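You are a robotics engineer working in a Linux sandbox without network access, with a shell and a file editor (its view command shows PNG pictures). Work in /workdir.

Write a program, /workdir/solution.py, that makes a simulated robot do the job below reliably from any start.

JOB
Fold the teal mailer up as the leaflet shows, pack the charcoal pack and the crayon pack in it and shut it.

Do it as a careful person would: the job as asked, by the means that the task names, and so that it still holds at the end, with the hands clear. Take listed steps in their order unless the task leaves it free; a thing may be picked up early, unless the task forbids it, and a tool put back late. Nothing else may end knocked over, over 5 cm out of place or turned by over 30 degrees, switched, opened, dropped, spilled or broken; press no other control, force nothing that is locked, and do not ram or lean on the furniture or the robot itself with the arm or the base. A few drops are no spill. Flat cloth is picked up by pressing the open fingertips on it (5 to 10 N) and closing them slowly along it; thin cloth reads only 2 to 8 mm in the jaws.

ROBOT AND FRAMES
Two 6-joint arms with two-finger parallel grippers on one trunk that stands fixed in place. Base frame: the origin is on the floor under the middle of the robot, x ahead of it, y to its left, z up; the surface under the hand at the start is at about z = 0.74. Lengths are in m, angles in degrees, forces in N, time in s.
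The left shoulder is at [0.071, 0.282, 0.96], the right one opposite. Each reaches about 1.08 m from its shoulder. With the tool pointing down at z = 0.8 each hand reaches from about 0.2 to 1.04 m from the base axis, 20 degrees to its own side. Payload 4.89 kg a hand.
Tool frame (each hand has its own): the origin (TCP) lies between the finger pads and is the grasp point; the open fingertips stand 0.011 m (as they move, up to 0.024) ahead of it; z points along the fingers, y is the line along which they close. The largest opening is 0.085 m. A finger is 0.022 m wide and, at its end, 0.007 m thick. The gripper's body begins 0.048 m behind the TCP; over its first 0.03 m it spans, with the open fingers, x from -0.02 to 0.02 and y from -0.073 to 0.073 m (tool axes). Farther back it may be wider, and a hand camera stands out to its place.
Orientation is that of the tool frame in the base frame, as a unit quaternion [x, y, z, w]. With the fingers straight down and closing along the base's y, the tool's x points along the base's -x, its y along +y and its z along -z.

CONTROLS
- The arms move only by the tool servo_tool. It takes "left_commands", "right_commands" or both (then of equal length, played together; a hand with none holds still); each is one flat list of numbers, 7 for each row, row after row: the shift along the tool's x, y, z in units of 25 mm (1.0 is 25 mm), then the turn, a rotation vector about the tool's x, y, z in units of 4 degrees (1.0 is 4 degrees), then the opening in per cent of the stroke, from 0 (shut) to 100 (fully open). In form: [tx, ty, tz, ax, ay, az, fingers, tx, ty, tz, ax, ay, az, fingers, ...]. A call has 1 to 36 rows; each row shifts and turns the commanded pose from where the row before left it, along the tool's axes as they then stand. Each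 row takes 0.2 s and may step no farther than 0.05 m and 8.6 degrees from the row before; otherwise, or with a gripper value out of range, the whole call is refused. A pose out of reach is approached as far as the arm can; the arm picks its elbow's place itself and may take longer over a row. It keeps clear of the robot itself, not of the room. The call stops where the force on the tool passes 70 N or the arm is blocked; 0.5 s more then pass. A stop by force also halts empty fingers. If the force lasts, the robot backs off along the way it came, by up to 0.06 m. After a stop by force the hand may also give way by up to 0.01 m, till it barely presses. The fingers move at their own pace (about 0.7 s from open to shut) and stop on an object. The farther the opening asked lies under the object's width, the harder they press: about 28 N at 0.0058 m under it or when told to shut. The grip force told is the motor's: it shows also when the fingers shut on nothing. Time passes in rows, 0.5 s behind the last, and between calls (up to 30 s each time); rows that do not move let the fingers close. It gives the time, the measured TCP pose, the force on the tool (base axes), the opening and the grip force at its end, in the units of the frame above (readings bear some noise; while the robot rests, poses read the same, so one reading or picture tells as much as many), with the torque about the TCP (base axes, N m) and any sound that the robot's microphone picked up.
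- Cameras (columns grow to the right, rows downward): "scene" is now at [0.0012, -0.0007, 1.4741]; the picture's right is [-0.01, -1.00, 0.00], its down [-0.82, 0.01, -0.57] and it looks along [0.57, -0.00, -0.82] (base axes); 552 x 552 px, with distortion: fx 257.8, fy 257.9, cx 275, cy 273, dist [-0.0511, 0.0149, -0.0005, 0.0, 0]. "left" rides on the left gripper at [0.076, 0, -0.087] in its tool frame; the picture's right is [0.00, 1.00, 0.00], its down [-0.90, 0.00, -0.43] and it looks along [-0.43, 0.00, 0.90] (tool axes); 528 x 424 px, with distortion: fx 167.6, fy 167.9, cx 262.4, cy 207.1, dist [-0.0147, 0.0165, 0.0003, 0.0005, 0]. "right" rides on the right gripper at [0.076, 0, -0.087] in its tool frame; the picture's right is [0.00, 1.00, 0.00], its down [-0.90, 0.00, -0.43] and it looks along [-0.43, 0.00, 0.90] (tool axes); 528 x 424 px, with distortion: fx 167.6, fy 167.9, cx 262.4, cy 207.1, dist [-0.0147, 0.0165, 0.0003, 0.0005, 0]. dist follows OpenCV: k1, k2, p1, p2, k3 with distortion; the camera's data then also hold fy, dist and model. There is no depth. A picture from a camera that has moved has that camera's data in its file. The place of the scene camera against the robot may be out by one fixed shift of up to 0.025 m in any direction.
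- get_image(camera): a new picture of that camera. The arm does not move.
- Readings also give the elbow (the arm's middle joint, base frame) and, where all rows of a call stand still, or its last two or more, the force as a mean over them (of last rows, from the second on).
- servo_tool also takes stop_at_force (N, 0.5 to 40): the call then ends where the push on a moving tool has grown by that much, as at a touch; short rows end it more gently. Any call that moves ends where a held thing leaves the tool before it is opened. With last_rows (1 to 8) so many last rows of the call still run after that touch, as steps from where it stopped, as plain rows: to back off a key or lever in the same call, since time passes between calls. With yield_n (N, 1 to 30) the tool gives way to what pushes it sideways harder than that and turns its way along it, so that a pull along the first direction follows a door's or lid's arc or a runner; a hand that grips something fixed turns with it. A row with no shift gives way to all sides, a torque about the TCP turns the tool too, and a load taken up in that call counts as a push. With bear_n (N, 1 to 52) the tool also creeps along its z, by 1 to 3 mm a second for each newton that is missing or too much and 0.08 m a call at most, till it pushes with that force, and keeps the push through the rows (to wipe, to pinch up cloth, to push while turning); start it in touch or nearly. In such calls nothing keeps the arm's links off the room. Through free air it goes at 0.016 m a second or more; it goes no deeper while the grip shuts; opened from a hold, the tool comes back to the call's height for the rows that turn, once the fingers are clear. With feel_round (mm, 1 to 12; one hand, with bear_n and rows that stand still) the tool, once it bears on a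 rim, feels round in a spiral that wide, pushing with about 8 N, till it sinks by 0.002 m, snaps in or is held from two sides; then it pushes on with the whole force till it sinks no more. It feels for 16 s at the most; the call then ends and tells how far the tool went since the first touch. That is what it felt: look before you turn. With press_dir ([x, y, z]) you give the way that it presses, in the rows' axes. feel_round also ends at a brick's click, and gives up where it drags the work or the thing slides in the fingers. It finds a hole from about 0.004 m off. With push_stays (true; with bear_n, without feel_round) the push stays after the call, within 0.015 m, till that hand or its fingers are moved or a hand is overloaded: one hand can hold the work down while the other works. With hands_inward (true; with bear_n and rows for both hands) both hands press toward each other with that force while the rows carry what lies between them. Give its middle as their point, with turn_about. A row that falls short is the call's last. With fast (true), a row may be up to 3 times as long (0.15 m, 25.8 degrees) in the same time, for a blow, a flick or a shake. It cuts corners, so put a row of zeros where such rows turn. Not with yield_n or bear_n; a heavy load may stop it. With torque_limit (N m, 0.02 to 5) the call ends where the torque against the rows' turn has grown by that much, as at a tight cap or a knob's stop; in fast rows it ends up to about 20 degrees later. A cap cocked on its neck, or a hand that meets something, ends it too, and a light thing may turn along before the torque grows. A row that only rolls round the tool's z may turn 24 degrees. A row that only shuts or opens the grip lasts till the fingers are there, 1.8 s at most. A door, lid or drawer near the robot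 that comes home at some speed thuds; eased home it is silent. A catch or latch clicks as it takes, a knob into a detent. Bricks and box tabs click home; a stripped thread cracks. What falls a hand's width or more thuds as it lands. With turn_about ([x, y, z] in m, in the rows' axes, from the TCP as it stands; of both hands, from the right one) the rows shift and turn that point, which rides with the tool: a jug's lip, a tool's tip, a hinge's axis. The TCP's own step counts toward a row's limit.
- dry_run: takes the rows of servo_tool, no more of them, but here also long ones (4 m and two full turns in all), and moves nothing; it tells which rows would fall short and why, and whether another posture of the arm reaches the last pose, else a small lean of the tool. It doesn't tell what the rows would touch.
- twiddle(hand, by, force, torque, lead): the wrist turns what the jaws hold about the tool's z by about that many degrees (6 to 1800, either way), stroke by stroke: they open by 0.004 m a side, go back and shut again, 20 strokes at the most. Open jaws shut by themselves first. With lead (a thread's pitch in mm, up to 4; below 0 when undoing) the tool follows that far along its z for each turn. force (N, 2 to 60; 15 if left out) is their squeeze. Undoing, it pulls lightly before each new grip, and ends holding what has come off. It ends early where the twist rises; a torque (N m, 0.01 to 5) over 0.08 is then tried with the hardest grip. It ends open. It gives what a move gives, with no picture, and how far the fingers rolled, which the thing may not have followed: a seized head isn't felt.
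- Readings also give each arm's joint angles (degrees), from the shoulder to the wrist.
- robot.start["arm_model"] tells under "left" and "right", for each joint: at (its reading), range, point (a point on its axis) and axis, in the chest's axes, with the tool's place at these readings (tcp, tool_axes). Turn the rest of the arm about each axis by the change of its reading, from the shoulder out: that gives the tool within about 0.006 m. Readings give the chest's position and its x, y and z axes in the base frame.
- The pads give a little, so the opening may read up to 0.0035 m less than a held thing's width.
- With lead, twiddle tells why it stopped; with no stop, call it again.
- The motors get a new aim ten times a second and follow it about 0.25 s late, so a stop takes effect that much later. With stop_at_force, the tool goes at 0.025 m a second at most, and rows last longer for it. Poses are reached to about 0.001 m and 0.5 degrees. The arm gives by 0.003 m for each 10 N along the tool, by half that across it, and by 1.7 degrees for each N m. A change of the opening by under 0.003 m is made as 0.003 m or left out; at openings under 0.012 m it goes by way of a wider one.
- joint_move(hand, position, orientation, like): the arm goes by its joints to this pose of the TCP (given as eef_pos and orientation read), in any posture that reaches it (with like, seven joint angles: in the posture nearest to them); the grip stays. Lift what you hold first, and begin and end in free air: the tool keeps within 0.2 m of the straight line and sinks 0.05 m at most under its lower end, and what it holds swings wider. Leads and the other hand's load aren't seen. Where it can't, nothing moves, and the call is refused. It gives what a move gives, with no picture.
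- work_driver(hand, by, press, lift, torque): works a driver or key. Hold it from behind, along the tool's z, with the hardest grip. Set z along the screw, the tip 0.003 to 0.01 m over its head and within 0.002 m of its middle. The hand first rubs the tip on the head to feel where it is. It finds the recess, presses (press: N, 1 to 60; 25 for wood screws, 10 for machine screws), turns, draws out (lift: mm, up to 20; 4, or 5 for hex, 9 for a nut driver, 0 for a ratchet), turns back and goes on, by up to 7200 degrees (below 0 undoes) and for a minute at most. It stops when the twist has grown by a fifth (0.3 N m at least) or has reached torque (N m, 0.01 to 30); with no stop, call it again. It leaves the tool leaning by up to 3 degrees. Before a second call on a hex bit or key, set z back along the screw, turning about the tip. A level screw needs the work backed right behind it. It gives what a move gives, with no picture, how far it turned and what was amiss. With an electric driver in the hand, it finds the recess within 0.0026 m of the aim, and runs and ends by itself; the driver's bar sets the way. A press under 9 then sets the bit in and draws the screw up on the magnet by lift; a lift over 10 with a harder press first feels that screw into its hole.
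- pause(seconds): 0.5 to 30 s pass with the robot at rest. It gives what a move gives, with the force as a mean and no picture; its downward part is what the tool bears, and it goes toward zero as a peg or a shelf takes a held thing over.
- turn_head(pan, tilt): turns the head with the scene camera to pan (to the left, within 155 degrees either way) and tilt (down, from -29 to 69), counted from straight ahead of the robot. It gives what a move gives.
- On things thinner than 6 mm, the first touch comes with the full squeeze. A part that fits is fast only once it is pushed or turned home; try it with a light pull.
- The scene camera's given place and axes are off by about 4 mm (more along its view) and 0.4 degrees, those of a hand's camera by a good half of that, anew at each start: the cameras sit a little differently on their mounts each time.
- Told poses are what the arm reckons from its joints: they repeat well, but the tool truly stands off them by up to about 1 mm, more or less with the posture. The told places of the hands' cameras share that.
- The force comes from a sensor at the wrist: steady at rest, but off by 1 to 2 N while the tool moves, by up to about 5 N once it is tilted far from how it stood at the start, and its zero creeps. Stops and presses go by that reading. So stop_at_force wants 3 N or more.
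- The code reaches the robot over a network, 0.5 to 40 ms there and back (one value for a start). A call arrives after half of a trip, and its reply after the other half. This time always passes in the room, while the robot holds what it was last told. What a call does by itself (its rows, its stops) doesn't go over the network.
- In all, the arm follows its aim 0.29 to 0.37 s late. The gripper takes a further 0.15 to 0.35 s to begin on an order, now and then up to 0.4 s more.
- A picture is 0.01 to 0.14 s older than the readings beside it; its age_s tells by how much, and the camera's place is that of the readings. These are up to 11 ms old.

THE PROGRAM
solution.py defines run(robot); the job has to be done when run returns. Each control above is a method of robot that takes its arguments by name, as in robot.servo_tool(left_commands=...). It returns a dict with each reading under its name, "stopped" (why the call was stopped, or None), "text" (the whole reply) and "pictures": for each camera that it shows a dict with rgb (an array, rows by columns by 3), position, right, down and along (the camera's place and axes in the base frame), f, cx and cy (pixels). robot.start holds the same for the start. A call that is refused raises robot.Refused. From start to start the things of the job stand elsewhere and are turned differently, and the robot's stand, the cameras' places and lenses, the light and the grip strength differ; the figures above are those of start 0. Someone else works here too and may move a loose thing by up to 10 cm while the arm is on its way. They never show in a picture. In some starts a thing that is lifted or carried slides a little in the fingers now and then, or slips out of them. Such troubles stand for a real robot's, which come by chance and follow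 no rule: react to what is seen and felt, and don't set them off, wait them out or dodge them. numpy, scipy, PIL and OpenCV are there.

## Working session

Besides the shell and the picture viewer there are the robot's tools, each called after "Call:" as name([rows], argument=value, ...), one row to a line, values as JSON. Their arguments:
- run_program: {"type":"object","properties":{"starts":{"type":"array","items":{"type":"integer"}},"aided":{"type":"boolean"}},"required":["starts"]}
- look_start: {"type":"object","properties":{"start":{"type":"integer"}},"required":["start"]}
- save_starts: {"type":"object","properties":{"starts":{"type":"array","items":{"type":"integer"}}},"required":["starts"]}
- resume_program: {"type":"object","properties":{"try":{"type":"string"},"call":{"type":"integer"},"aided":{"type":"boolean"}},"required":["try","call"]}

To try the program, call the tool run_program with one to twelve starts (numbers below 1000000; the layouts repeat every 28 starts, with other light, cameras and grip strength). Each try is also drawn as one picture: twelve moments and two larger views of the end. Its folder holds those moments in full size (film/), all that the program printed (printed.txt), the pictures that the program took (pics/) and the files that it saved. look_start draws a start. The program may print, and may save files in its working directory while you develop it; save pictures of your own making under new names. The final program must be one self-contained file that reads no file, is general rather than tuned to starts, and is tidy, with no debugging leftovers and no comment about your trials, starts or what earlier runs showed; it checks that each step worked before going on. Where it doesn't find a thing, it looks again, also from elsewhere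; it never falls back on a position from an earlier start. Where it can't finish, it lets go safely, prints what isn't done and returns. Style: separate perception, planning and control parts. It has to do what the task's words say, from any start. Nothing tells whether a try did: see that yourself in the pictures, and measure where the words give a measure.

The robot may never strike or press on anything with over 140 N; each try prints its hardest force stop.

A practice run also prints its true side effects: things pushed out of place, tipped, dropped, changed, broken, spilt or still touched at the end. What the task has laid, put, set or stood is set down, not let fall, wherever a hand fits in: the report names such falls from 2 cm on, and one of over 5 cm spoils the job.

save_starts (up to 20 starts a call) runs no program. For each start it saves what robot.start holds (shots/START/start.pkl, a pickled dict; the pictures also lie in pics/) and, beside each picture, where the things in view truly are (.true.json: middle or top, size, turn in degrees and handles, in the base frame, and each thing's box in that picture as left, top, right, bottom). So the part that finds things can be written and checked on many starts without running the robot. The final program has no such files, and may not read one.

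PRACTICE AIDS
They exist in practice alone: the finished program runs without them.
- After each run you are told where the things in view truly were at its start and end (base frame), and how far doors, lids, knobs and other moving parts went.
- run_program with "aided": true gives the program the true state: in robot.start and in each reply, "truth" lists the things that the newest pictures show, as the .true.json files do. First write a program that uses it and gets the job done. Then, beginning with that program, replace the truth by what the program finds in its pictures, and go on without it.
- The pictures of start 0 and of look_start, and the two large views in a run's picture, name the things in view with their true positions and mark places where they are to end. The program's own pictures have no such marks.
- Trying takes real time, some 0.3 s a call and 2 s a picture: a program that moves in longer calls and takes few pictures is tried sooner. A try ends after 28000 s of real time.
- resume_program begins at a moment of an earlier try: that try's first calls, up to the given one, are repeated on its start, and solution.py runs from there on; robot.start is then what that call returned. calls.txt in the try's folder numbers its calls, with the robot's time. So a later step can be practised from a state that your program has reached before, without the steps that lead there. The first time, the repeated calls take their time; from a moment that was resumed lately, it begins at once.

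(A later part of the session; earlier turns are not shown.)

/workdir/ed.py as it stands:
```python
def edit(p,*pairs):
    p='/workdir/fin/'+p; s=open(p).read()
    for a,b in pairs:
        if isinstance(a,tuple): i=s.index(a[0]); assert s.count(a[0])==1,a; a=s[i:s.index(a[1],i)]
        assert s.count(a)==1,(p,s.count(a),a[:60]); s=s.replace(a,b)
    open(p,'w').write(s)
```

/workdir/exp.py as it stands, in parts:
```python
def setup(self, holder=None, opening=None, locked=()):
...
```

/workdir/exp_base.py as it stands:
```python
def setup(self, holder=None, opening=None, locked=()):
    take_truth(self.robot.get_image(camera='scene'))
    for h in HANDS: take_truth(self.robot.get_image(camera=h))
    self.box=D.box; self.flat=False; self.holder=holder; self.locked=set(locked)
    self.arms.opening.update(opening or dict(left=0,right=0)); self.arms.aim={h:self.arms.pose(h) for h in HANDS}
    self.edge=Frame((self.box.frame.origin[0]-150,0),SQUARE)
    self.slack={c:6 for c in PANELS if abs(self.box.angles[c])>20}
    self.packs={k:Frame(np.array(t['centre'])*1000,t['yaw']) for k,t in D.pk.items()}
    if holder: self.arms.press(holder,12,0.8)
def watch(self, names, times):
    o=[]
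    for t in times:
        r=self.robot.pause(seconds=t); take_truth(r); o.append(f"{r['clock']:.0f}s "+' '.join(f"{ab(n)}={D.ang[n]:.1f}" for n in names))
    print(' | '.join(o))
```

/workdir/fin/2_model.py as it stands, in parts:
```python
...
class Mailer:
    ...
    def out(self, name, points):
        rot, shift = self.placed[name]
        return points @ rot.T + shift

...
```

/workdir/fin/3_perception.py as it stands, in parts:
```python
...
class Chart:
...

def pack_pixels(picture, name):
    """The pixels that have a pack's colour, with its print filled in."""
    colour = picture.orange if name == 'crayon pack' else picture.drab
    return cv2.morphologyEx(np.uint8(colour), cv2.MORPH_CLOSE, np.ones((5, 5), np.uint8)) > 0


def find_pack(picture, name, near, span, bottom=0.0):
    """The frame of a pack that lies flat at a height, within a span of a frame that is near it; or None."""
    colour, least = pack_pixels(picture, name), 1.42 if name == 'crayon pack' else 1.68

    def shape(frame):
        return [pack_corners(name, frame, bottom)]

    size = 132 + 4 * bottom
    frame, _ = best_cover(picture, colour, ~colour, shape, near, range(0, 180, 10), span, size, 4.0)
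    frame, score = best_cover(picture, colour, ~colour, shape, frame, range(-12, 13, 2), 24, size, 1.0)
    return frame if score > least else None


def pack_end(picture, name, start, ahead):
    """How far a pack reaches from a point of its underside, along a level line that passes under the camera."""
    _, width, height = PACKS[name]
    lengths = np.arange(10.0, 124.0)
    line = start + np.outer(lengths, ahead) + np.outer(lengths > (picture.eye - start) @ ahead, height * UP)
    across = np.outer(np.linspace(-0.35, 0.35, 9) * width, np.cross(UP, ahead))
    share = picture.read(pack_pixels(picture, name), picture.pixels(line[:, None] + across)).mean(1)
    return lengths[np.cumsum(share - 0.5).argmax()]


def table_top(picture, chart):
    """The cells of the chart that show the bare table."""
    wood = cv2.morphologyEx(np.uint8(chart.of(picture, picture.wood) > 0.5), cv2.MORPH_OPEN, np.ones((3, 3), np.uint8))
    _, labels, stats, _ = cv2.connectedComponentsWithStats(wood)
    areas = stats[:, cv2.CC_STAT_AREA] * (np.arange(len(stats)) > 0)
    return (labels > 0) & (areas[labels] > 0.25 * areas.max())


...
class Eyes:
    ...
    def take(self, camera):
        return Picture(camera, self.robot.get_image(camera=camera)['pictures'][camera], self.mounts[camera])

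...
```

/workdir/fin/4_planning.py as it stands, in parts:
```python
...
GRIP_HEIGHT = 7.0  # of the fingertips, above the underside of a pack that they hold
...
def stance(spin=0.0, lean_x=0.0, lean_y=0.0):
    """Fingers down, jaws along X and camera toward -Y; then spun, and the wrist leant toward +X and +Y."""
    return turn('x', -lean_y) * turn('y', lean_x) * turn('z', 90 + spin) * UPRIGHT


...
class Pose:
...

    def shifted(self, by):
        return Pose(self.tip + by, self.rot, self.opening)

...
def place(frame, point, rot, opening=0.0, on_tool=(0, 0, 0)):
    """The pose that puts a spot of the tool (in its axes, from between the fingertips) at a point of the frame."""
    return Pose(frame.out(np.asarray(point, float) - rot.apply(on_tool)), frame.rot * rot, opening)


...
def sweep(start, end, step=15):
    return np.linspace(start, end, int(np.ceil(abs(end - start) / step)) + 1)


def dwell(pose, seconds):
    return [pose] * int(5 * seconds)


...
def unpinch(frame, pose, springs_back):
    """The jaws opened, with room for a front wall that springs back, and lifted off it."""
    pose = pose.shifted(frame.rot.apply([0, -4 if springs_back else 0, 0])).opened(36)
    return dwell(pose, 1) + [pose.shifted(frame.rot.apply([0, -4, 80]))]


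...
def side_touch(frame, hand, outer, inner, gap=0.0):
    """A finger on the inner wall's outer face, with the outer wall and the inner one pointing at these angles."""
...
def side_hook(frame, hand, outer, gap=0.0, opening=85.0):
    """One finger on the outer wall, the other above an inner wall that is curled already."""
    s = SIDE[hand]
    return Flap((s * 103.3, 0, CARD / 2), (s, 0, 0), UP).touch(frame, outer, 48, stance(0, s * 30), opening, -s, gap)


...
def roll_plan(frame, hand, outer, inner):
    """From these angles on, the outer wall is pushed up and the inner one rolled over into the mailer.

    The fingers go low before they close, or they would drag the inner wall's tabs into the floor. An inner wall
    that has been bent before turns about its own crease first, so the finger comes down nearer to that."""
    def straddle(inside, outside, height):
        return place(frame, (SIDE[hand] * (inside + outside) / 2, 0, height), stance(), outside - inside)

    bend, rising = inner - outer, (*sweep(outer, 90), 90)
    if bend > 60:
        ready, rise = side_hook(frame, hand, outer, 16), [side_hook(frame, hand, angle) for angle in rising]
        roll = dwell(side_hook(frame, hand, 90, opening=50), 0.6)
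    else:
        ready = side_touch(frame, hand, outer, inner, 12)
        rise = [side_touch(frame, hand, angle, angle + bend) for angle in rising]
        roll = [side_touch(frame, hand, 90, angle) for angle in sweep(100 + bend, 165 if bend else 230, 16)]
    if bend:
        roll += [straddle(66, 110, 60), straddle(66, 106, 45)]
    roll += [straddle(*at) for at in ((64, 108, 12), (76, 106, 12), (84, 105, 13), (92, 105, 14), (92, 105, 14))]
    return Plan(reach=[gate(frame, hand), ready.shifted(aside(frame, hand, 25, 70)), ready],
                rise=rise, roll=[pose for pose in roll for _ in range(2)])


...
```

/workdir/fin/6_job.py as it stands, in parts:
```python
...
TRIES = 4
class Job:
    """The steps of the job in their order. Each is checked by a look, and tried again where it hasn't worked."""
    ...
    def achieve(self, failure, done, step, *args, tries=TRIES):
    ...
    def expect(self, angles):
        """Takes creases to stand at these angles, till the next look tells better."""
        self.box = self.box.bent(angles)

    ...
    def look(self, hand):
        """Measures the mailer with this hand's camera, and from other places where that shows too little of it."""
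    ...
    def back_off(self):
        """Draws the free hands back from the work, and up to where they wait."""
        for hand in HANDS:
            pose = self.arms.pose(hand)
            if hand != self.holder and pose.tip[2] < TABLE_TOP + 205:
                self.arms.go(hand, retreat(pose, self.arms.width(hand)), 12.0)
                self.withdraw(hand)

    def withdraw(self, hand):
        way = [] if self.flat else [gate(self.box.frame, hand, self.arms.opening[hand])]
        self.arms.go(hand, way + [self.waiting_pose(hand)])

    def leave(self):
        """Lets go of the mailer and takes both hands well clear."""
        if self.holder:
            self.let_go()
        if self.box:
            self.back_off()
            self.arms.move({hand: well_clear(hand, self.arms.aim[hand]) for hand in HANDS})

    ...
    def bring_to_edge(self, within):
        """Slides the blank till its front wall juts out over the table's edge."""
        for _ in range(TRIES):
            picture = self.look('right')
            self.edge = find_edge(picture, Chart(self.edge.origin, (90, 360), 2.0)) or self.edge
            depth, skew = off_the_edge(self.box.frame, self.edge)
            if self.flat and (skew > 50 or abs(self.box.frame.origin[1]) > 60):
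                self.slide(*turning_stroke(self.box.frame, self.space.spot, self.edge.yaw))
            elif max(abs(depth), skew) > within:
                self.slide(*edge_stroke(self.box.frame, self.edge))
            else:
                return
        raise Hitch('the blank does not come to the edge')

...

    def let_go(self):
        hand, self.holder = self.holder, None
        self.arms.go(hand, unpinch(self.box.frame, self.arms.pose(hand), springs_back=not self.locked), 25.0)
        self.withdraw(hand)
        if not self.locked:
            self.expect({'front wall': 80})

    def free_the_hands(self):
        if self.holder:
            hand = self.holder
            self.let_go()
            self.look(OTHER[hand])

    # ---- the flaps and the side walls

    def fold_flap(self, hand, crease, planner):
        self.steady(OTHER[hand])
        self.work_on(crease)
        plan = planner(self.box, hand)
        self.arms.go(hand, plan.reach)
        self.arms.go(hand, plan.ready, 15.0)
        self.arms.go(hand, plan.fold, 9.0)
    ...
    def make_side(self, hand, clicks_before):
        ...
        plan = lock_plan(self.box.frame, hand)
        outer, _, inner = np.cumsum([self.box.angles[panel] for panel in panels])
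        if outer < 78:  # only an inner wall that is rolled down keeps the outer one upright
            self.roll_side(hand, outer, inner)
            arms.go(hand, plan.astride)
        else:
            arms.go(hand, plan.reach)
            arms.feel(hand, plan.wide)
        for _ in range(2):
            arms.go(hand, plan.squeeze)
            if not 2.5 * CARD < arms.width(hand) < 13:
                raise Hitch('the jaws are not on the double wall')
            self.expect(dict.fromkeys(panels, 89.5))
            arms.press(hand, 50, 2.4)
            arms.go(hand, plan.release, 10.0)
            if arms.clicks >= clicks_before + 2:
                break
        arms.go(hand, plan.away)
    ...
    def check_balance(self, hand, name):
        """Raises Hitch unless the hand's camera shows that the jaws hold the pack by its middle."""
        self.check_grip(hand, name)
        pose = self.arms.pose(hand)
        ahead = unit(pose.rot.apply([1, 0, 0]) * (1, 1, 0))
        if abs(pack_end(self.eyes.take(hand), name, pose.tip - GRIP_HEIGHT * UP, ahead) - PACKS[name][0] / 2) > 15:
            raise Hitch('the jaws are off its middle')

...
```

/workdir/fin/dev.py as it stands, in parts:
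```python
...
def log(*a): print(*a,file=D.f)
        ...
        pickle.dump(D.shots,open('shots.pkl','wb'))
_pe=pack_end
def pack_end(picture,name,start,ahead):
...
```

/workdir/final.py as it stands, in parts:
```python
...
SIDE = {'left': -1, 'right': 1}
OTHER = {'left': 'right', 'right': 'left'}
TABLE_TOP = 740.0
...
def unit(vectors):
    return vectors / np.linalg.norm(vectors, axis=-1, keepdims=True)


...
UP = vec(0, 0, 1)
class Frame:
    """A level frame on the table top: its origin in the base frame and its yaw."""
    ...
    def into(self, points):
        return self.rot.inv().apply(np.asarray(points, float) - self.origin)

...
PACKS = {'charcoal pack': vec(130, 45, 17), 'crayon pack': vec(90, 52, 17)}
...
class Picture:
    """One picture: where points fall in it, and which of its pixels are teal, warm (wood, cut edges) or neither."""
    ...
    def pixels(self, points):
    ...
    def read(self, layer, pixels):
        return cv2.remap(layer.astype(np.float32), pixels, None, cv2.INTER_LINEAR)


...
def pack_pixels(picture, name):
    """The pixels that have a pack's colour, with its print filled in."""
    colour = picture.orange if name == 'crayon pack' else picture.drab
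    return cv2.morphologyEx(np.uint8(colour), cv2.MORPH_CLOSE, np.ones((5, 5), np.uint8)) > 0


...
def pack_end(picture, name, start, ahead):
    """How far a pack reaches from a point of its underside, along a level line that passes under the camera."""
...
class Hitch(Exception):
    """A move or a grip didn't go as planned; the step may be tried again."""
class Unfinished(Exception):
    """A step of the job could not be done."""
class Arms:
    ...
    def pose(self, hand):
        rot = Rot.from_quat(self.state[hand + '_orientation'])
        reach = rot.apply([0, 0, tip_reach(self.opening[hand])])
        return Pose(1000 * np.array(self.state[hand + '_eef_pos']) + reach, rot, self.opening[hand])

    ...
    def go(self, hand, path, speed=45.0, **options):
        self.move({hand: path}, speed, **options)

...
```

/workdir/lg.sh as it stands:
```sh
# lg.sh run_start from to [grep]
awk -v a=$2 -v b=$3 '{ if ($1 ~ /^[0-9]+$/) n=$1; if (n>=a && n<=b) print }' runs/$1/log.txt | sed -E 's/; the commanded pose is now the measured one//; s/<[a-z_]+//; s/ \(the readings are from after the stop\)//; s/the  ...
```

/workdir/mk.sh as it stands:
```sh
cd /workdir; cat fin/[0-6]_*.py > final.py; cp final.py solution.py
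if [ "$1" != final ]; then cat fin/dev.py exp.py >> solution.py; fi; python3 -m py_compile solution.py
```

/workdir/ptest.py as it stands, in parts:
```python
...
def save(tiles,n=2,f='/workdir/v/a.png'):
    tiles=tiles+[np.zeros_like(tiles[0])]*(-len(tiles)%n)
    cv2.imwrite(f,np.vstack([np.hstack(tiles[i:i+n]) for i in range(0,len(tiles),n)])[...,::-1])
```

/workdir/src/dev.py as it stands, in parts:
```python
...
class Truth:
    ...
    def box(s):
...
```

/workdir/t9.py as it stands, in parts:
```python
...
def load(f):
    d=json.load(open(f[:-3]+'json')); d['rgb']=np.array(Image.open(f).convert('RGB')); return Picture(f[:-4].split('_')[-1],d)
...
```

```bash
cd /workdir && cat > t11.py <<'EOF'
import pickle,glob,sys
from PIL import Image
exec(open('/workdir/final.py').read())
np.set_printoptions(precision=1,suppress=True,linewidth=200)
def each(pats):
    for pat in pats:
        for r in sorted(glob.glob(f'runs/{pat}')):
            try: S=pickle.load(open(r+'/shots.pkl','rb'))
            except FileNotFoundError: continue
            for s in S:
                if 'end' in s: yield r,s
if __name__=='__main__':
  ims=[]; errs=[]; want=[a for a in sys.argv[1:] if ':' in a]
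  for r,s in each([a for a in sys.argv[1:] if ':' not in a]):
    p=Picture(s['cam'],s['pic'],s['mount']); name,start,ahead=s['end']; t=s['packs'].get(name)
    e=pack_end(p,name,start,ahead)-PACKS[name][0]/2; true=(np.array(t['centre'])*1000-start)@ahead if t else 0
    errs.append((name[:2],start[2]>TABLE_TOP+30,e-true))
    if abs(e-true)>6 or f"{r.split('start')[1]}:{s['n']}" in want:
        print(r,s['n'],name,round(e),round(true))
        a=np.array(s['pic']['rgb']); m=pack_pixels(p,name); b=a.copy(); b[m]=b[m]//2+np.uint8([120,0,120])
        for l in range(10,124,10): cv2.circle(b,tuple(int(v) for v in p.pixels(start+l*ahead+17*UP)),1,(255,255,0),-1)
        ims.append(np.hstack([a[:330,130:400],b[:330,130:400]]))
  for k in ('ch','cr'):
    for hi in (False,True):
        v=[e for n,h,e in errs if n==k and h==hi]
        if v: print(k,hi,len(v),np.percentile(v,[0,10,50,90,100]))
  if ims:
    ims=ims[:6]; ims+=[ims[0]*0]*(-len(ims)%3); Image.fromarray(np.vstack([np.hstack(ims[k:k+3]) for k in range(0,len(ims),3)])).save('check_end.png')
EOF
grep -h END runs/068_start100/log.txt; python3 t11.py '068_*' 100:10 100:26
```

```text
  END 11 ch off 1 true -3 tilt 0
  END 18 ch off 21 true 18 tilt 0
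  END 26 cr off 1 true -2 tilt 0
  END 33 cr off -19 true -21 tilt 0
runs/068_start100 26 crayon pack 1 -2
runs/068_start102 33 crayon pack 3 21
runs/068_start107 11 charcoal pack 5 -3
ch False 15 [-1.  -0.8  1.7  3.9  7.9]
cr False 16 [-17.7  -3.1   0.    2.    2.8]
```

View /workdir/check_end.png

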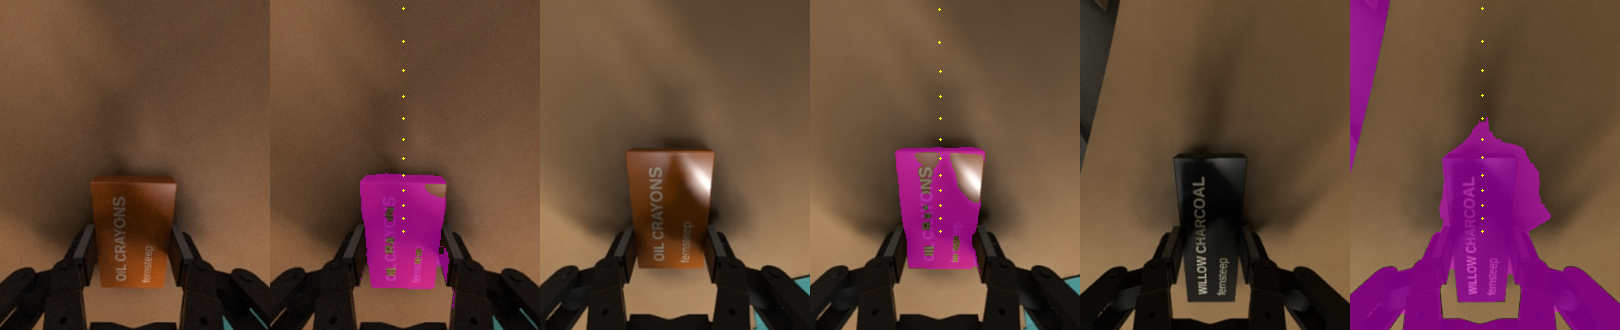

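```bash
cd /workdir && cat > /tmp/e2.py <<'EOF'
exec(open('ed.py').read())
edit('3_perception.py',
(('def pack_pixels(', '    def shape(frame):'), '''def find_pack(picture, name, near, span, bottom=0.0):
    """The frame of a pack that lies flat at a height, within a span of a frame that is near it; or None."""
    colour, least = (picture.orange, 1.42) if name == 'crayon pack' else (picture.drab, 1.68)
    colour = cv2.morphologyEx(np.uint8(colour), cv2.MORPH_CLOSE, np.ones((5, 5), np.uint8)) > 0

'''),
(('def pack_end(', 'def table_top('), '''def pack_shift(picture, name, near, bottom):
    """How far a pack at a height is shifted along its length from a frame whose X points toward the camera."""
    colour = picture.orange if name == 'crayon pack' else ~picture.teal & ~picture.warm
    length, width, height = PACKS[name]
    along, shifts = np.arange(-70, 124), np.arange(-60, 61)
    top = near.out([(x, y, bottom + height) for x in along for y in np.linspace(-0.35, 0.35, 9) * width])
    share = picture.read(colour, picture.pixels(top.reshape(len(along), -1, 3))).mean(1)
    cover = (np.abs(along - shifts[:, None]) < length / 2) @ (share - 0.4)
    return shifts[(cover - 0.05 * np.abs(shifts)).argmax()]


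'''))
edit('6_job.py',
(('''        ahead = unit(pose.rot''', '''            raise Hitch('the jaws are off'''), '''        bottom = pose.tip[2] - GRIP_HEIGHT - TABLE_TOP
        if abs(pack_shift(self.eyes.take(hand), name, pose.ground(), bottom)) > 15:
'''))
edit('4_planning.py',
('''    def shifted(self, by):''', '''    def ground(self):
        """The frame on the table under the fingertips, with X toward the hand's camera."""
        x, y, _ = self.rot.apply([1, 0, 0])
        return Frame(self.tip, np.degrees(np.arctan2(y, x)))

    def shifted(self, by):'''))
s=open('fin/dev.py').read(); s=s[:s.index('_pe=pack_end')]+'''_ps=pack_shift
def pack_shift(picture,name,near,bottom):
    e=_ps(picture,name,near,bottom); t=picture.rec['packs'].get(name); picture.rec['end']=(name,near.origin+bottom*UP,near.rot.apply([1,0,0]))
    true=t and near.into(np.array(t['centre'])*1000)[0]
    log(f"  END {picture.rec['n']} {name[:2]} off {e:.0f} true {true if true is None else round(true)} tilt {t and t['tilt']}"+(' BAD' if t and abs(true-e)>7 else '')); return e
'''
open('fin/dev.py','w').write(s)
s=open('t11.py').read()
s=s.replace("e=pack_end(p,name,start,ahead)-PACKS[name][0]/2","e=pack_shift(p,name,Frame(start,np.degrees(np.arctan2(ahead[1],ahead[0]))),start[2]-TABLE_TOP)").replace("m=pack_pixels(p,name)","m=p.orange if name[1]=='r' else ~p.teal&~p.warm").replace("range(10,124,10)","range(-70,124,10)")
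open('t11.py','w').write(s)
EOF
python3 /tmp/e2.py && bash mk.sh && python3 t11.py '068_*' 100:11 102:33 107:11 105:11 104:18 101:33
```

```text
runs/068_start100 11 charcoal pack 2 -3
runs/068_start100 33 crayon pack -11 -21
runs/068_start101 33 crayon pack -23 -31
runs/068_start102 33 crayon pack 21 21
runs/068_start104 18 charcoal pack -21 -26
runs/068_start105 11 charcoal pack 0 -5
runs/068_start106 33 crayon pack -16 -26
runs/068_start107 11 charcoal pack 0 -3
runs/068_start107 25 crayon pack 4 -2
ch False 15 [-0.   0.2  2.7  4.6  4.9]
cr False 16 [-5.7 -1.3  2.   9.1  9.7]
```

View /workdir/check_end.png

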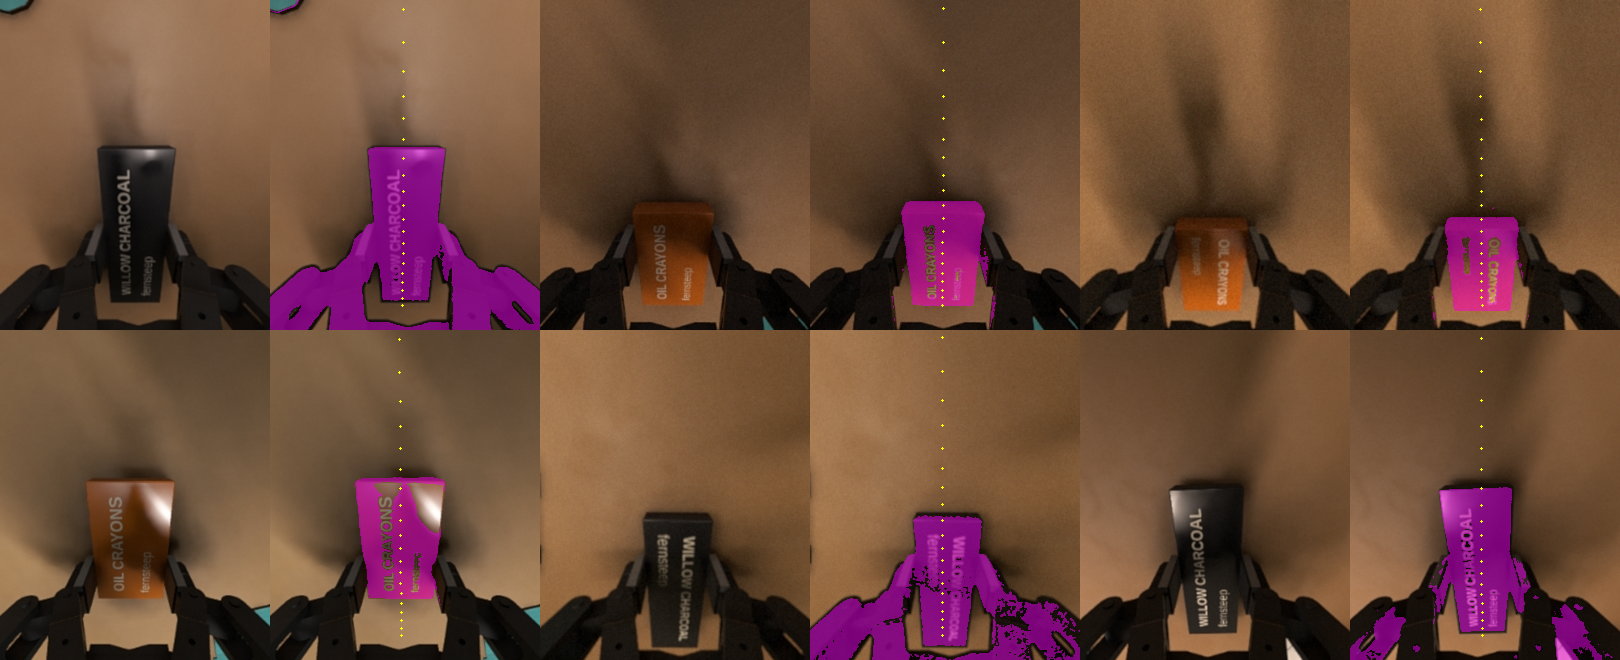

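```bash
cd /workdir && cat > /tmp/e3.py <<'EOF'
exec(open('ed.py').read())
edit('3_perception.py',
(('def find_pack(', '    def shape(frame):'), '''def pack_pixels(picture, name):
    """The pixels that have a pack's colour, with its print filled in."""
    colour = picture.orange if name == 'crayon pack' else picture.drab
    return cv2.morphologyEx(np.uint8(colour), cv2.MORPH_CLOSE, np.ones((5, 5), np.uint8)) > 0


def find_pack(picture, name, near, span, bottom=0.0):
    """The frame of a pack that lies flat at a height, within a span of a frame that is near it; or None."""
    colour, least = pack_pixels(picture, name), 1.42 if name == 'crayon pack' else 1.68

'''),
("""    colour = picture.orange if name == 'crayon pack' else ~picture.teal & ~picture.warm
""", ""),
("picture.read(colour, picture.pixels(top.reshape(len(along), -1, 3))).mean(1)", "picture.read(pack_pixels(picture, name), picture.pixels(top.reshape(len(along), -1, 3))).mean(1)"),
("(share - 0.4)", "(share - 0.5)"))
s=open('t11.py').read()
s=s.replace("m=p.orange if name[1]=='r' else ~p.teal&~p.warm","m=pack_pixels(p,name)")
open('t11.py','w').write(s)
EOF
python3 /tmp/e3.py && bash mk.sh && python3 t11.py '068_*'
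cat exp_base.py > exp.py; cat >> exp.py <<'EOF'
def do(self):
    setup(self); self.holder='left'
    self.back_off(); self.free_the_hands(); self.look('right')
    self.achieve('the right side wall is not locked', lambda: 'right' in self.locked, self.make_side, 'right', self.arms.clicks, tries=3)
    raise Unfinished('exp')
Job.do=do
Job.leave=lambda s:None
EOF
bash mk.sh
```

```text
runs/068_start100 33 crayon pack -11 -21
runs/068_start101 33 crayon pack -23 -31
runs/068_start104 18 charcoal pack -18 -26
runs/068_start106 33 crayon pack -16 -26
runs/068_start107 25 crayon pack 4 -2
ch False 15 [-2.8 -2.3  2.5  4.4  7.9]
cr False 16 [-5.7 -1.3  2.   9.1  9.7]
```

Call:
resume_program(try="063_start1010", call=153, aided=true)

```text
start 1010: the program ran to its end; ended at 507 s after 78 calls; force stops 0; side effects: none; picture: runs/069_start1010/film.png
truly, at the start (base frame, m): teal mailer middle [0.624, 0.071, 0.741], turned -57.0 degrees; charcoal pack middle [0.79, 0.397, 0.748], turned 35.0 degrees; teal mailer inside top [0.627, 0.074, 0.743], turned -57.0 degrees; crayon pack middle [0.74, -0.225, 0.748], turned 50.0 degrees; teal mailer right front ear middle [0.62, -0.078, 0.741], turned to -0.0 degrees (shut 90.0, open 0.0); teal mailer front wall middle [0.552, 0.025, 0.741], turned to 0.0 degrees (shut 90.0, open 0.0); teal mailer right outer wall middle [0.697, -0.042, 0.741], turned to -0.0 degrees (shut 90.0, open 0.0); teal mailer right wall top middle [0.716, -0.071, 0.741], turned to 0.0 degrees (shut 90.0, open 0.0); teal mailer left lid wing middle [0.704, 0.26, 0.741], turned to 0.0 degrees (shut 90.0, open 0.0); teal mailer right inner wall middle [0.734, -0.1, 0.741], turned to 0.0 degrees (shut 90.0, open 0.0);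 teal mailer left back ear middle [0.627, 0.221, 0.741], turned to 0.0 degrees (shut 90.0, open 0.0); teal mailer left inner wall middle [0.513, 0.243, 0.741], turned to 0.0 degrees (shut 90.0, open 0.0); teal mailer left wall top middle [0.532, 0.214, 0.741], turned to 0.0 degrees (shut 90.0, open 0.0); teal mailer left outer wall middle [0.551, 0.185, 0.741], turned to -0.0 degrees (shut 90.0, open 0.0); teal mailer right back ear middle [0.762, 0.013, 0.741], turned to 0.0 degrees (shut 90.0, open 0.0); teal mailer left front ear middle [0.486, 0.13, 0.741], turned to -0.0 degrees (shut 90.0, open 0.0)
truly, at the end (base frame, m): teal mailer middle [0.578, 0.0, 0.741], turned -89.0 degrees; charcoal pack middle [0.79, 0.397, 0.748], turned 35.0 degrees; teal mailer inside top [0.582, 0.0, 0.743], turned -89.0 degrees; crayon pack middle [0.799, -0.31, 0.748], turned 0.0 degrees; teal mailer left lid wing middle [0.638, 0.116, 0.857], turned to 0.0 degrees (shut 90.0, open 0.0); teal mailer right lid wing middle [0.643, -0.114, 0.857], turned to -5.5 degrees (shut 90.0, open 0.0); teal mailer tuck flap middle [0.642, 0.001, 0.937], turned to 1.4 degrees (shut 90.0, open 0.0); teal mailer right inner wall middle [0.58, -0.139, 0.821], turned to 74.1 degrees (shut 90.0, open 0.0); teal mailer right wall top middle [0.58, -0.148, 0.79], turned to -11.0 degrees (shut 90.0, open 0.0); teal mailer lid middle [0.639, 0.001, 0.857], turned to 1.4 degrees (shut 90.0, open 0.0); teal mailer left back ear middle [0.609, 0.103, 0.773], turned to 84.5 degrees (shut 90.0, open 0.0); teal mailer right back ear middle [0.612, -0.1, 0.773], turned to 86.8 degrees (shut 90.0, open 0.0); teal mailer right outer wall middle [0.58, -0.124, 0.765], turned to 48.0 degrees (shut 90.0,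 open 0.0); teal mailer left front ear middle [0.541, 0.102, 0.775], turned to 84.7 degrees (shut 90.0, open 0.0); teal mailer right front ear middle [0.543, -0.102, 0.775], turned to 85.0 degrees (shut 90.0, open 0.0); teal mailer left wall top middle [0.576, 0.17, 0.742], turned to 0.7 degrees (shut 90.0, open 0.0)
truly, parts that move: teal mailer right front ear turns from 90 (shut) to 0 (open) degrees: -0 at the start, -0 to 89.2 on the way, 85 at the end; teal mailer front wall turns from 90 (shut) to 0 (open) degrees: 0 at the start, 0 to 90.3 on the way, 79.4 at the end; teal mailer right outer wall turns from 90 (shut) to 0 (open) degrees: -0 at the start, -0 to 86.4 on the way, 48 at the end; teal mailer right wall top turns from 90 (shut) to 0 (open) degrees: 0 at the start, -12.6 to 3.5 on the way, -11 at the end; teal mailer left lid wing turns from 90 (shut) to 0 (open) degrees: 0 at the start, 0 to 0 on the way, 0 at the end; teal mailer right inner wall turns from 90 (shut) to 0 (open) degrees: 0 at the start, 0 to 126.7 on the way, 74.1 at the end; teal mailer left back ear turns from 90 (shut) to 0 (open) degrees: 0 at the start, 0 to 84.6 on the way, 84.5 at the end; teal mailer left inner wall turns from 90 (shut) to 0 (open) degrees: 0 at the start, 0 to 0 on the way, 0 at the end
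Backing off: the right side wall is not locked yet (the inner wall does not come down).
Backing off: the right side wall is not locked yet (stopped in row 21 (right hand): the force on the tool changed by as much as was asked; the commanded pose now lies on the row's line, as far along as the tool got).
Backing off: the right side wall is not locked yet (stopped in row 12 (right hand): the force on the tool changed by as much as was asked; the commanded pose now lies on the row's line, as far along as the tool got).
Stopped: the right side wall is not locked. Not done: folding the mailer, packing the charcoal pack, packing the crayon pack, shutting the mailer.
```

```bash
cd /workdir && ./lg.sh 069_start1010 0 100
```

```text
1 let_go:2 L[-24 -61 112]F1w36 BW=80 FW=79 LBE=85 LFE=85 RBE=87 RFE=85 RIW=24 ROW=42 |[-0.3 -0.1 -0.2] 
2 withdraw:2 L[-169 57 218]F1w0 |[-0.5 0.4 -0.5] 
3 look:3 R[170 56 219]F1w0 |[-0.5 0.4 -0.5] 
 SEE 4 right [207 40] err[1.4 2.1 0.3] RIW-24 BAD
5 look:3 R[170 56 219]F1w0 |[-1.4 -2.1 -0.3] 
 SEE 6 right [204 38] err[1.5 2.2 0.3] ROW+5 RIW-24 BAD
7 steady:7 L[-24 -60 80]F1w44 |[-1.3 -2.7 -0.1] 
8 steady:8 L[-24 -60 31]F1w44 |[-1.4 -2.6 0.1] 
9 steady:9 L[-24 -53 31]F1w3 FW=90 |[-1.8 1.2 0.4] 
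10 steady:14 L[-28 -96 31]F2w3 |[-6.9 -41.5 0.9] 
11 steady:16 L[-23 -52 30]F13w3 |[-1.2 1.2 0.2] 
12 look:3 R[170 56 218]F1w0 |[-1. 1.2 0.2] 
 SEE 13 right [169 27] err[0.8 2.1 0.1] ROW+5
14 straighten_back_wall:3 R[62 134 173]F3w0 |[-0.8 -1.5 -0.1] 
15 straighten_back_wall:4 R[63 108 181]F3w0 BW=87 |[-0.7 -1.4 0.] 
16 straighten_back_wall:4 R[63 135 173]F3w0 |[-0.7 -1.3 -0.3] 
17 straighten_back_wall:5 R[213 134 232]F3w0 |[-0.8 -1.3 -0.3] 
18 look:3 R[170 57 218]F1w0 |[-0.8 -1.3 -0.3] 
 SEE 19 right [157 29] err[1.5 1.9 0.2] ROW+5
20 roll_side:6 R[197 -9 70]F2w0 |[-1.3 -1.9 -0.2] 
21 roll_side:7 R[111 -9 115]F1w0 RFE=88 RIW=30 ROW=75 RWT=4 |[-1.3 -1.9 -0.2] 
22 roll_side:8 R[84 2 21]F25w55 RIW=127 ROW=83 RWT=-3 |[-0.5 -1.9 -0.2] 
23 roll_side:8 R[89 2 20]F29w55 |[4.5 -1.1 -1.1] 
24 back_off:5 R[88 3 110]F1w67 RFE=86 RIW=72 ROW=48 RWT=2 |[-0.6 -0.9 -0.2] 
25 withdraw:2 R[169 57 219]F1w0 |[-0.5 -1.1 0.] 
26 let_go:2 L[-23 -64 109]F1w36 FW=79 |[-1. -1.8 0.] 
27 withdraw:2 L[-170 55 218]F1w0 |[-0.7 -1.9 -0.2] 
28 look:3 R[170 56 218]F1w0 |[-0.7 -1.9 -0.2] 
 SEE 29 right [187 11] ROW=48 RWT=17 RIW=54 err[0.7 2.8 0.2] LFE+4 RWT+16 RIW-18 BAD
30 look:3 R[170 56 218]F1w0 |[-0.7 -2.8 -0.2] 
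 SEE 31 right [195 5] err[1. 2.8 0.3] LFE+4 RWT+16 RIW-18 BAD
32 steady:7 L[-25 -60 79]F1w44 |[-1.3 -2.7 -0.1] 
33 steady:8 L[-25 -59 29]F1w44 |[-1.3 -2.8 -0.2] 
34 steady:9 L[-25 -52 29]F1w3 BW=83 FW=90 |[-2.1 1.2 0.3] 
35 steady:16 L[-24 -52 29]F12w3 |[-1.6 2.2 0.3] 
36 look:3 R[170 56 219]F1w0 |[-1.6 2.2 0.3] 
 SEE 37 right [158 10] err[0.8 2. 0.1] LFE+5
38 straighten_back_wall:3 R[62 120 178]F3w0 |[-0.6 -2. -0.1] 
39 straighten_back_wall:4 R[62 119 178]F2w0 BW=87 RW=-6 |[-0.6 -2.2 -0.3] 
40 straighten_back_wall:5 R[212 120 239]F2w0 |[-0.4 -2. -0.2] 
41 look:3 R[170 56 219]F1w0 |[-0.4 -2. -0.2] 
 SEE 42 right [137 12] err[1.6 2.5 0.] LFE+5 RFE+4 RBE+5 RW+6
43 roll_side:6 R[112 -1 46]F2w85 |[-1.8 -2.5 -0.] 
44 roll_side:7 R[69 -1 72]F2w85 RBE=89 RFE=89 ROW=85 |[-1.8 -2.5 0.] 
45 roll_side:8 R[80 1 33]F3w56 RBE=106 RIW=125 RWT=-5 |[-0.6 -1.5 -0.] stopped in row 21 (right hand): the force on the tool changed by as much as was asked; the commanded pose now lies on t
46 back_off:5 R[82 1 111]F1w68 RBE=87 RFE=87 RIW=74 ROW=56 RWT=-12 |[-1.5 -1.5 0.] 
47 withdraw:2 R[168 57 221]F2w0 ROW=48 |[-1.8 -1.5 0.] 
48 let_go:2 L[-25 -65 108]F1w36 FW=79 |[-1.9 -2.5 0.] 
49 withdraw:2 L[-170 55 217]F1w0 |[-1.9 -2.9 0.5] 
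50 look:3 R[169 57 219]F1w0 |[-1.9 -2.9 0.5] 
 SEE 51 right [199 21] ROW=48 RWT=5 RIW=55 err[1.6 2.6 -0.5] RWT+18 RIW-19 RW+6 BAD
52 look:3 R[170 56 219]F1w0 |[-1.5 -2.6 0.5] 
 SEE 53 right [200 21] err[1.3 2.6 -0.5] RWT+18 RIW-19 RW+6 BAD
54 steady:7 L[-24 -60 81]F1w44 |[-1.3 -2.2 0.] 
55 steady:8 L[-24 -60 30]F1w44 |[-1.2 -2.2 0.] 
56 steady:9 L[-24 -54 30]F1w3 BW=83 FW=90 |[-1.6 -0. 0.3] 
57 steady:16 L[-23 -53 30]F13w3 |[-1.2 -0. 0.2] 
58 look:3 R[170 56 218]F2w0 |[-1.2 0.6 0.2] 
 SEE 59 right [169 13] err[1.6 2.3 0.2] RW+6
60 straighten_back_wall:3 R[63 120 179]F2w0 |[-1.4 -2.3 -0.2] 
61 straighten_back_wall:4 R[62 119 179]F4w0 BW=87 |[-1.4 -2.1 -0.4] 
62 straighten_back_wall:5 R[212 120 239]F2w0 |[-1.4 -2.1 -0.4] 
63 look:3 R[170 57 219]F1w0 |[-1.4 -2.1 -0.4] 
 SEE 64 right [157 14] err[2. 2.7 0.3] RW+6
65 roll_side:6 R[151 -0 108]F2w0 |[-2. -2.7 -0.3] 
66 roll_side:7 R[86 -0 95]F1w44 RIW=90 ROW=54 |[-2. -2.7 -0.3] 
67 roll_side:8 R[90 0 62]F3w40 RBE=89 RIW=122 ROW=48 RWT=-3 |[-2. -2.5 -0.] stopped in row 12 (right hand): the force on the tool changed by as much as was asked; the commanded pose now lies
68 back_off:5 R[88 0 109]F1w52 RBE=87 RIW=74 RWT=-11 |[-2. -2.6 0.1] 
69 withdraw:2 R[170 56 217]F1w0 |[-2. -2.5 -0.] 
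70 let_go:2 L[-25 -65 109]F1w36 FW=79 |[-2.1 -2.7 -0.3] 
71 withdraw:2 L[-169 56 218]F1w0 |[-1.8 -2.6 0.2] 
72 look:3 R[170 56 218]F1w0 |[-1.8 -2.6 0.2] 
 SEE 73 right [207 13] ROW=48 RWT=6 RIW=56 err[0.7 2.6 -0.2] LFE+5 RWT+17 RIW-18 RW+6 BAD
74 look:3 R[170 57 218]F2w0 |[-0.7 -2.6 0.2] 
 SEE 75 right [208 11] err[0.5 2.6 -0.2] LFE+5 RWT+18 RIW-18 RW+6 BAD
mounts {'scene': array([0., 0., 0., 0., 0., 0.]), 'left': array([0., 0., 0., 0., 0., 0.]), 'right': array([0., 0., 0., 0., 0., 0.])}
angles {'FW': 79, 'LFE': 85, 'BW': 86, 'LBE': 84, 'RFE': 85, 'LOW': 0, 'RW': -6, 'L': 1, 'RBE': 87, 'LWT': 1, 'LW': 0, 'ROW': 48, 'T': 1, 'RIW': 74, 'RWT': -11}
```

```bash
cd /workdir && cat > /tmp/e4.py <<'EOF'
exec(open('ed.py').read())
edit('4_planning.py',
(('    The fingers go low before they close', '    roll += [straddle(*at)'), '''    The fingers go low before they close, or they would drag the inner wall's tabs into the floor. An inner wall
    that is bent already gets past the ears only while the outer one is held quite upright."""
    def straddle(inside, outside, height):
        return place(frame, (SIDE[hand] * (inside + outside) / 2, 0, height), stance(), outside - inside)

    bend, rising = inner - outer, (*sweep(outer, 90), 90)
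    if bend > 50:
        ready, rise = side_hook(frame, hand, outer, 16), [side_hook(frame, hand, angle) for angle in rising]
        roll = dwell(side_hook(frame, hand, 90, -4, 50), 0.6)
    else:
        ready = side_touch(frame, hand, outer, inner, 12)
        rise = [side_touch(frame, hand, angle, angle + bend) for angle in rising]
        roll = [side_touch(frame, hand, 90, angle) for angle in sweep(100 + bend, 190 if bend else 230, 16)]
    if bend:
        roll += dwell(straddle(64, 103, 58), 0.6) + [straddle(66, 103, 40)]
'''))
edit('6_job.py', ('''        for _ in range(2):
            arms.go(hand, plan.squeeze)''','''        for _ in range(TRIES):
            arms.go(hand, plan.squeeze)'''),
('''                self.back_off()
                self.free_the_hands()
                self.look('right')
''','''                self.back_off()
                self.let_go()
                self.look('right')
'''),
('''        if self.holder:
            self.let_go()
        if self.box:''','''        self.let_go()
        if self.box:'''),
(('    def let_go(self):', '    # ---- the flaps and'), '''    def let_go(self):
        hand, self.holder = self.holder, None
        if hand:
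            self.arms.go(hand, unpinch(self.box.frame, self.arms.pose(hand), springs_back=not self.locked), 25.0)
            self.withdraw(hand)
            if not self.locked:
                self.expect({'front wall': 80})

    def free_the_hands(self):
        if self.holder:
            hand = self.holder
            self.let_go()
            self.look(OTHER[hand])

'''))
EOF
python3 /tmp/e4.py; sed -i "s/self.back_off(); self.free_the_hands(); self.look('right')/self.edge=Frame((self.box.frame.origin[0]-110,0),SQUARE); self.back_off(); self.let_go(); self.work_on('right outer wall','right wall top','right inner wall'); self.look('right')/" exp.py; bash mk.sh
```

```text
(no output)
```

Call:
resume_program(try="063_start1010", call=153, aided=true)

```text
start 1010: the program ran to its end; ended at 402 s after 31 calls; force stops 0; side effects: home box front is still touched; picture: runs/070_start1010/film.png
truly, at the start (base frame, m): teal mailer middle [0.624, 0.071, 0.741], turned -57.0 degrees; charcoal pack middle [0.79, 0.397, 0.748], turned 35.0 degrees; teal mailer inside top [0.627, 0.074, 0.743], turned -57.0 degrees; crayon pack middle [0.74, -0.225, 0.748], turned 50.0 degrees; teal mailer right front ear middle [0.62, -0.078, 0.741], turned to -0.0 degrees (shut 90.0, open 0.0); teal mailer front wall middle [0.552, 0.025, 0.741], turned to 0.0 degrees (shut 90.0, open 0.0); teal mailer right outer wall middle [0.697, -0.042, 0.741], turned to -0.0 degrees (shut 90.0, open 0.0); teal mailer right wall top middle [0.716, -0.071, 0.741], turned to 0.0 degrees (shut 90.0, open 0.0); teal mailer left lid wing middle [0.704, 0.26, 0.741], turned to 0.0 degrees (shut 90.0, open 0.0); teal mailer right inner wall middle [0.734, -0.1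, 0.741], turned to 0.0 degrees (shut 90.0, open 0.0); teal mailer left back ear middle [0.627, 0.221, 0.741], turned to 0.0 degrees (shut 90.0, open 0.0); teal mailer left inner wall middle [0.513, 0.243, 0.741], turned to 0.0 degrees (shut 90.0, open 0.0); teal mailer left wall top middle [0.532, 0.214, 0.741], turned to 0.0 degrees (shut 90.0, open 0.0); teal mailer left outer wall middle [0.551, 0.185, 0.741], turned to -0.0 degrees (shut 90.0, open 0.0); teal mailer right back ear middle [0.762, 0.013, 0.741], turned to 0.0 degrees (shut 90.0, open 0.0); teal mailer left front ear middle [0.486, 0.13, 0.741], turned to -0.0 degrees (shut 90.0, open 0.0)
truly, at the end (base frame, m): teal mailer middle [0.613, -0.005, 0.741], turned -90.0 degrees; charcoal pack middle [0.79, 0.397, 0.748], turned 35.0 degrees; teal mailer inside top [0.617, -0.005, 0.743], turned -90.0 degrees; crayon pack middle [0.799, -0.31, 0.748], turned 0.0 degrees; teal mailer front wall middle [0.559, -0.005, 0.773], turned to 89.8 degrees (shut 90.0, open 0.0); teal mailer left front ear middle [0.583, 0.097, 0.772], turned to 84.8 degrees (shut 90.0, open 0.0); teal mailer back wall middle [0.669, -0.006, 0.773], turned to 87.8 degrees (shut 90.0, open 0.0); teal mailer left back ear middle [0.645, 0.097, 0.772], turned to 84.6 degrees (shut 90.0, open 0.0); teal mailer right front ear middle [0.583, -0.105, 0.772], turned to 89.5 degrees (shut 90.0, open 0.0); teal mailer lid middle [0.671, -0.006, 0.857], turned to 1.1 degrees (shut 90.0, open 0.0); teal mailer left outer wall middle [0.614, 0.13, 0.742], turned to 0.3 degrees (shut 90.0, open 0.0); teal mailer right inner wall middle [0.613, -0.102, 0.773], turned to 86.1 degrees (shut 90.0, open 0.0); teal mailer right wall top middle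 [0.613, -0.106, 0.804], turned to 93.3 degrees (shut 90.0, open 0.0); teal mailer right lid wing middle [0.67, -0.121, 0.857], turned to 0.0 degrees (shut 90.0, open 0.0); teal mailer right outer wall middle [0.613, -0.109, 0.773], turned to 89.6 degrees (shut 90.0, open 0.0); teal mailer right back ear middle [0.644, -0.106, 0.772], turned to 89.5 degrees (shut 90.0, open 0.0)
truly, parts that move: teal mailer right front ear turns from 90 (shut) to 0 (open) degrees: -0 at the start, -0 to 90.1 on the way, 89.5 at the end; teal mailer front wall turns from 90 (shut) to 0 (open) degrees: 0 at the start, 0 to 90.2 on the way, 89.8 at the end; teal mailer right outer wall turns from 90 (shut) to 0 (open) degrees: -0 at the start, -0 to 90.5 on the way, 89.6 at the end; teal mailer right wall top turns from 90 (shut) to 0 (open) degrees: 0 at the start, 0 to 93.3 on the way, 93.3 at the end; teal mailer left lid wing turns from 90 (shut) to 0 (open) degrees: 0 at the start, 0 to 0 on the way, 0 at the end; teal mailer right inner wall turns from 90 (shut) to 0 (open) degrees: 0 at the start, 0 to 124.5 on the way, 86.1 at the end; teal mailer left back ear turns from 90 (shut) to 0 (open) degrees: 0 at the start, 0 to 84.6 on the way, 84.6 at the end; teal mailer left inner wall turns from 90 (shut) to 0 (open) degrees: 0 at the start, 0 to 0 on the way, 0 at the end
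Stopped: exp. Not done: folding the mailer, packing the charcoal pack, packing the crayon pack, shutting the mailer.
```

```bash
cd /workdir && ./lg.sh 070_start1010 0 100 'roll_side|make_side|back_off|SEE.*ROW=' | cut -c1-130
```

```text
 SEE 4 right [222 21] ROW=43 RWT=11 RIW=12 err[1.3 2.3 0.3] RWT+10 RIW-13 BAD
17 roll_side:6 R[192 -10 81]F1w0 |[-1. -2.6 0.] 
18 roll_side:7 R[86 0 115]F1w6 RBE=89 RFE=89 RIW=34 ROW=86 RWT=5 |[-1. -2.7 0.1] 
19 roll_side:8 R[97 1 14]F1w13 RIW=124 ROW=90 RWT=50 |[-1. -1.8 -0.2] stopped in row 36 (right hand): the held thing left the tool
20 roll_side:8 R[98 -0 14]F1w12 RWT=53 |[-0.8 -2.6 -0.4] 
21 make_side:11 R[99 23 25]F6w15 RWT=50 |[-1.2 -0.8 0.3] 
22 make_side:16 R[99 23 24]F16w9 RIW=122 RWT=58 |[-0.8 -1. 0.] 
23 make_side:20 R[99 24 23]F50w9 RIW=118 RWT=62 |[-1. -1. 0.] 
24 make_side:21 R[100 25 15]F3w18 RIW=86 RWT=93 |[-1. -0.6 0.7] click, click 
25 make_side:24 R[101 -9 95]F3w30 |[-1.2 -0.8 0.3] 
```

```bash
cd /workdir; wc -l runs/069_start1010/calls.txt; sed -n '152,158p;178,184p' runs/069_start1010/calls.txt; head -3 runs/069_start1010/calls.txt; grep -E "^(24|25|26) " runs/069_start1010/log.txt | cut -c1-60
```

```text
231 runs/069_start1010/calls.txt
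152 332.9 s servo_tool
153 332.9 s get_image
154 332.9 s get_image
155 332.9 s get_image
156 333.0 s get_image
157 335.4 s servo_tool
158 338.5 s servo_tool
178 386.8 s servo_tool
179 388.9 s servo_tool
180 392.8 s servo_tool
181 395.3 s servo_tool
182 397.8 s servo_tool
183 400.9 s servo_tool
184 401.7 s servo_tool
1 1.1 s turn_head
2 3.6 s servo_tool
3 3.6 s get_image
24 393s back_off:5 R[ 88 3 110]F1w67 RFE=86 RIW=72 ROW=48 RW
25 395s withdraw:2<back_off R[169 57 219]F1w0 |[-0.5 -1.1 0.
26 398s let_go:2<free_the_hands L[-23 -64 109]F1w36 FW=79 |[
```

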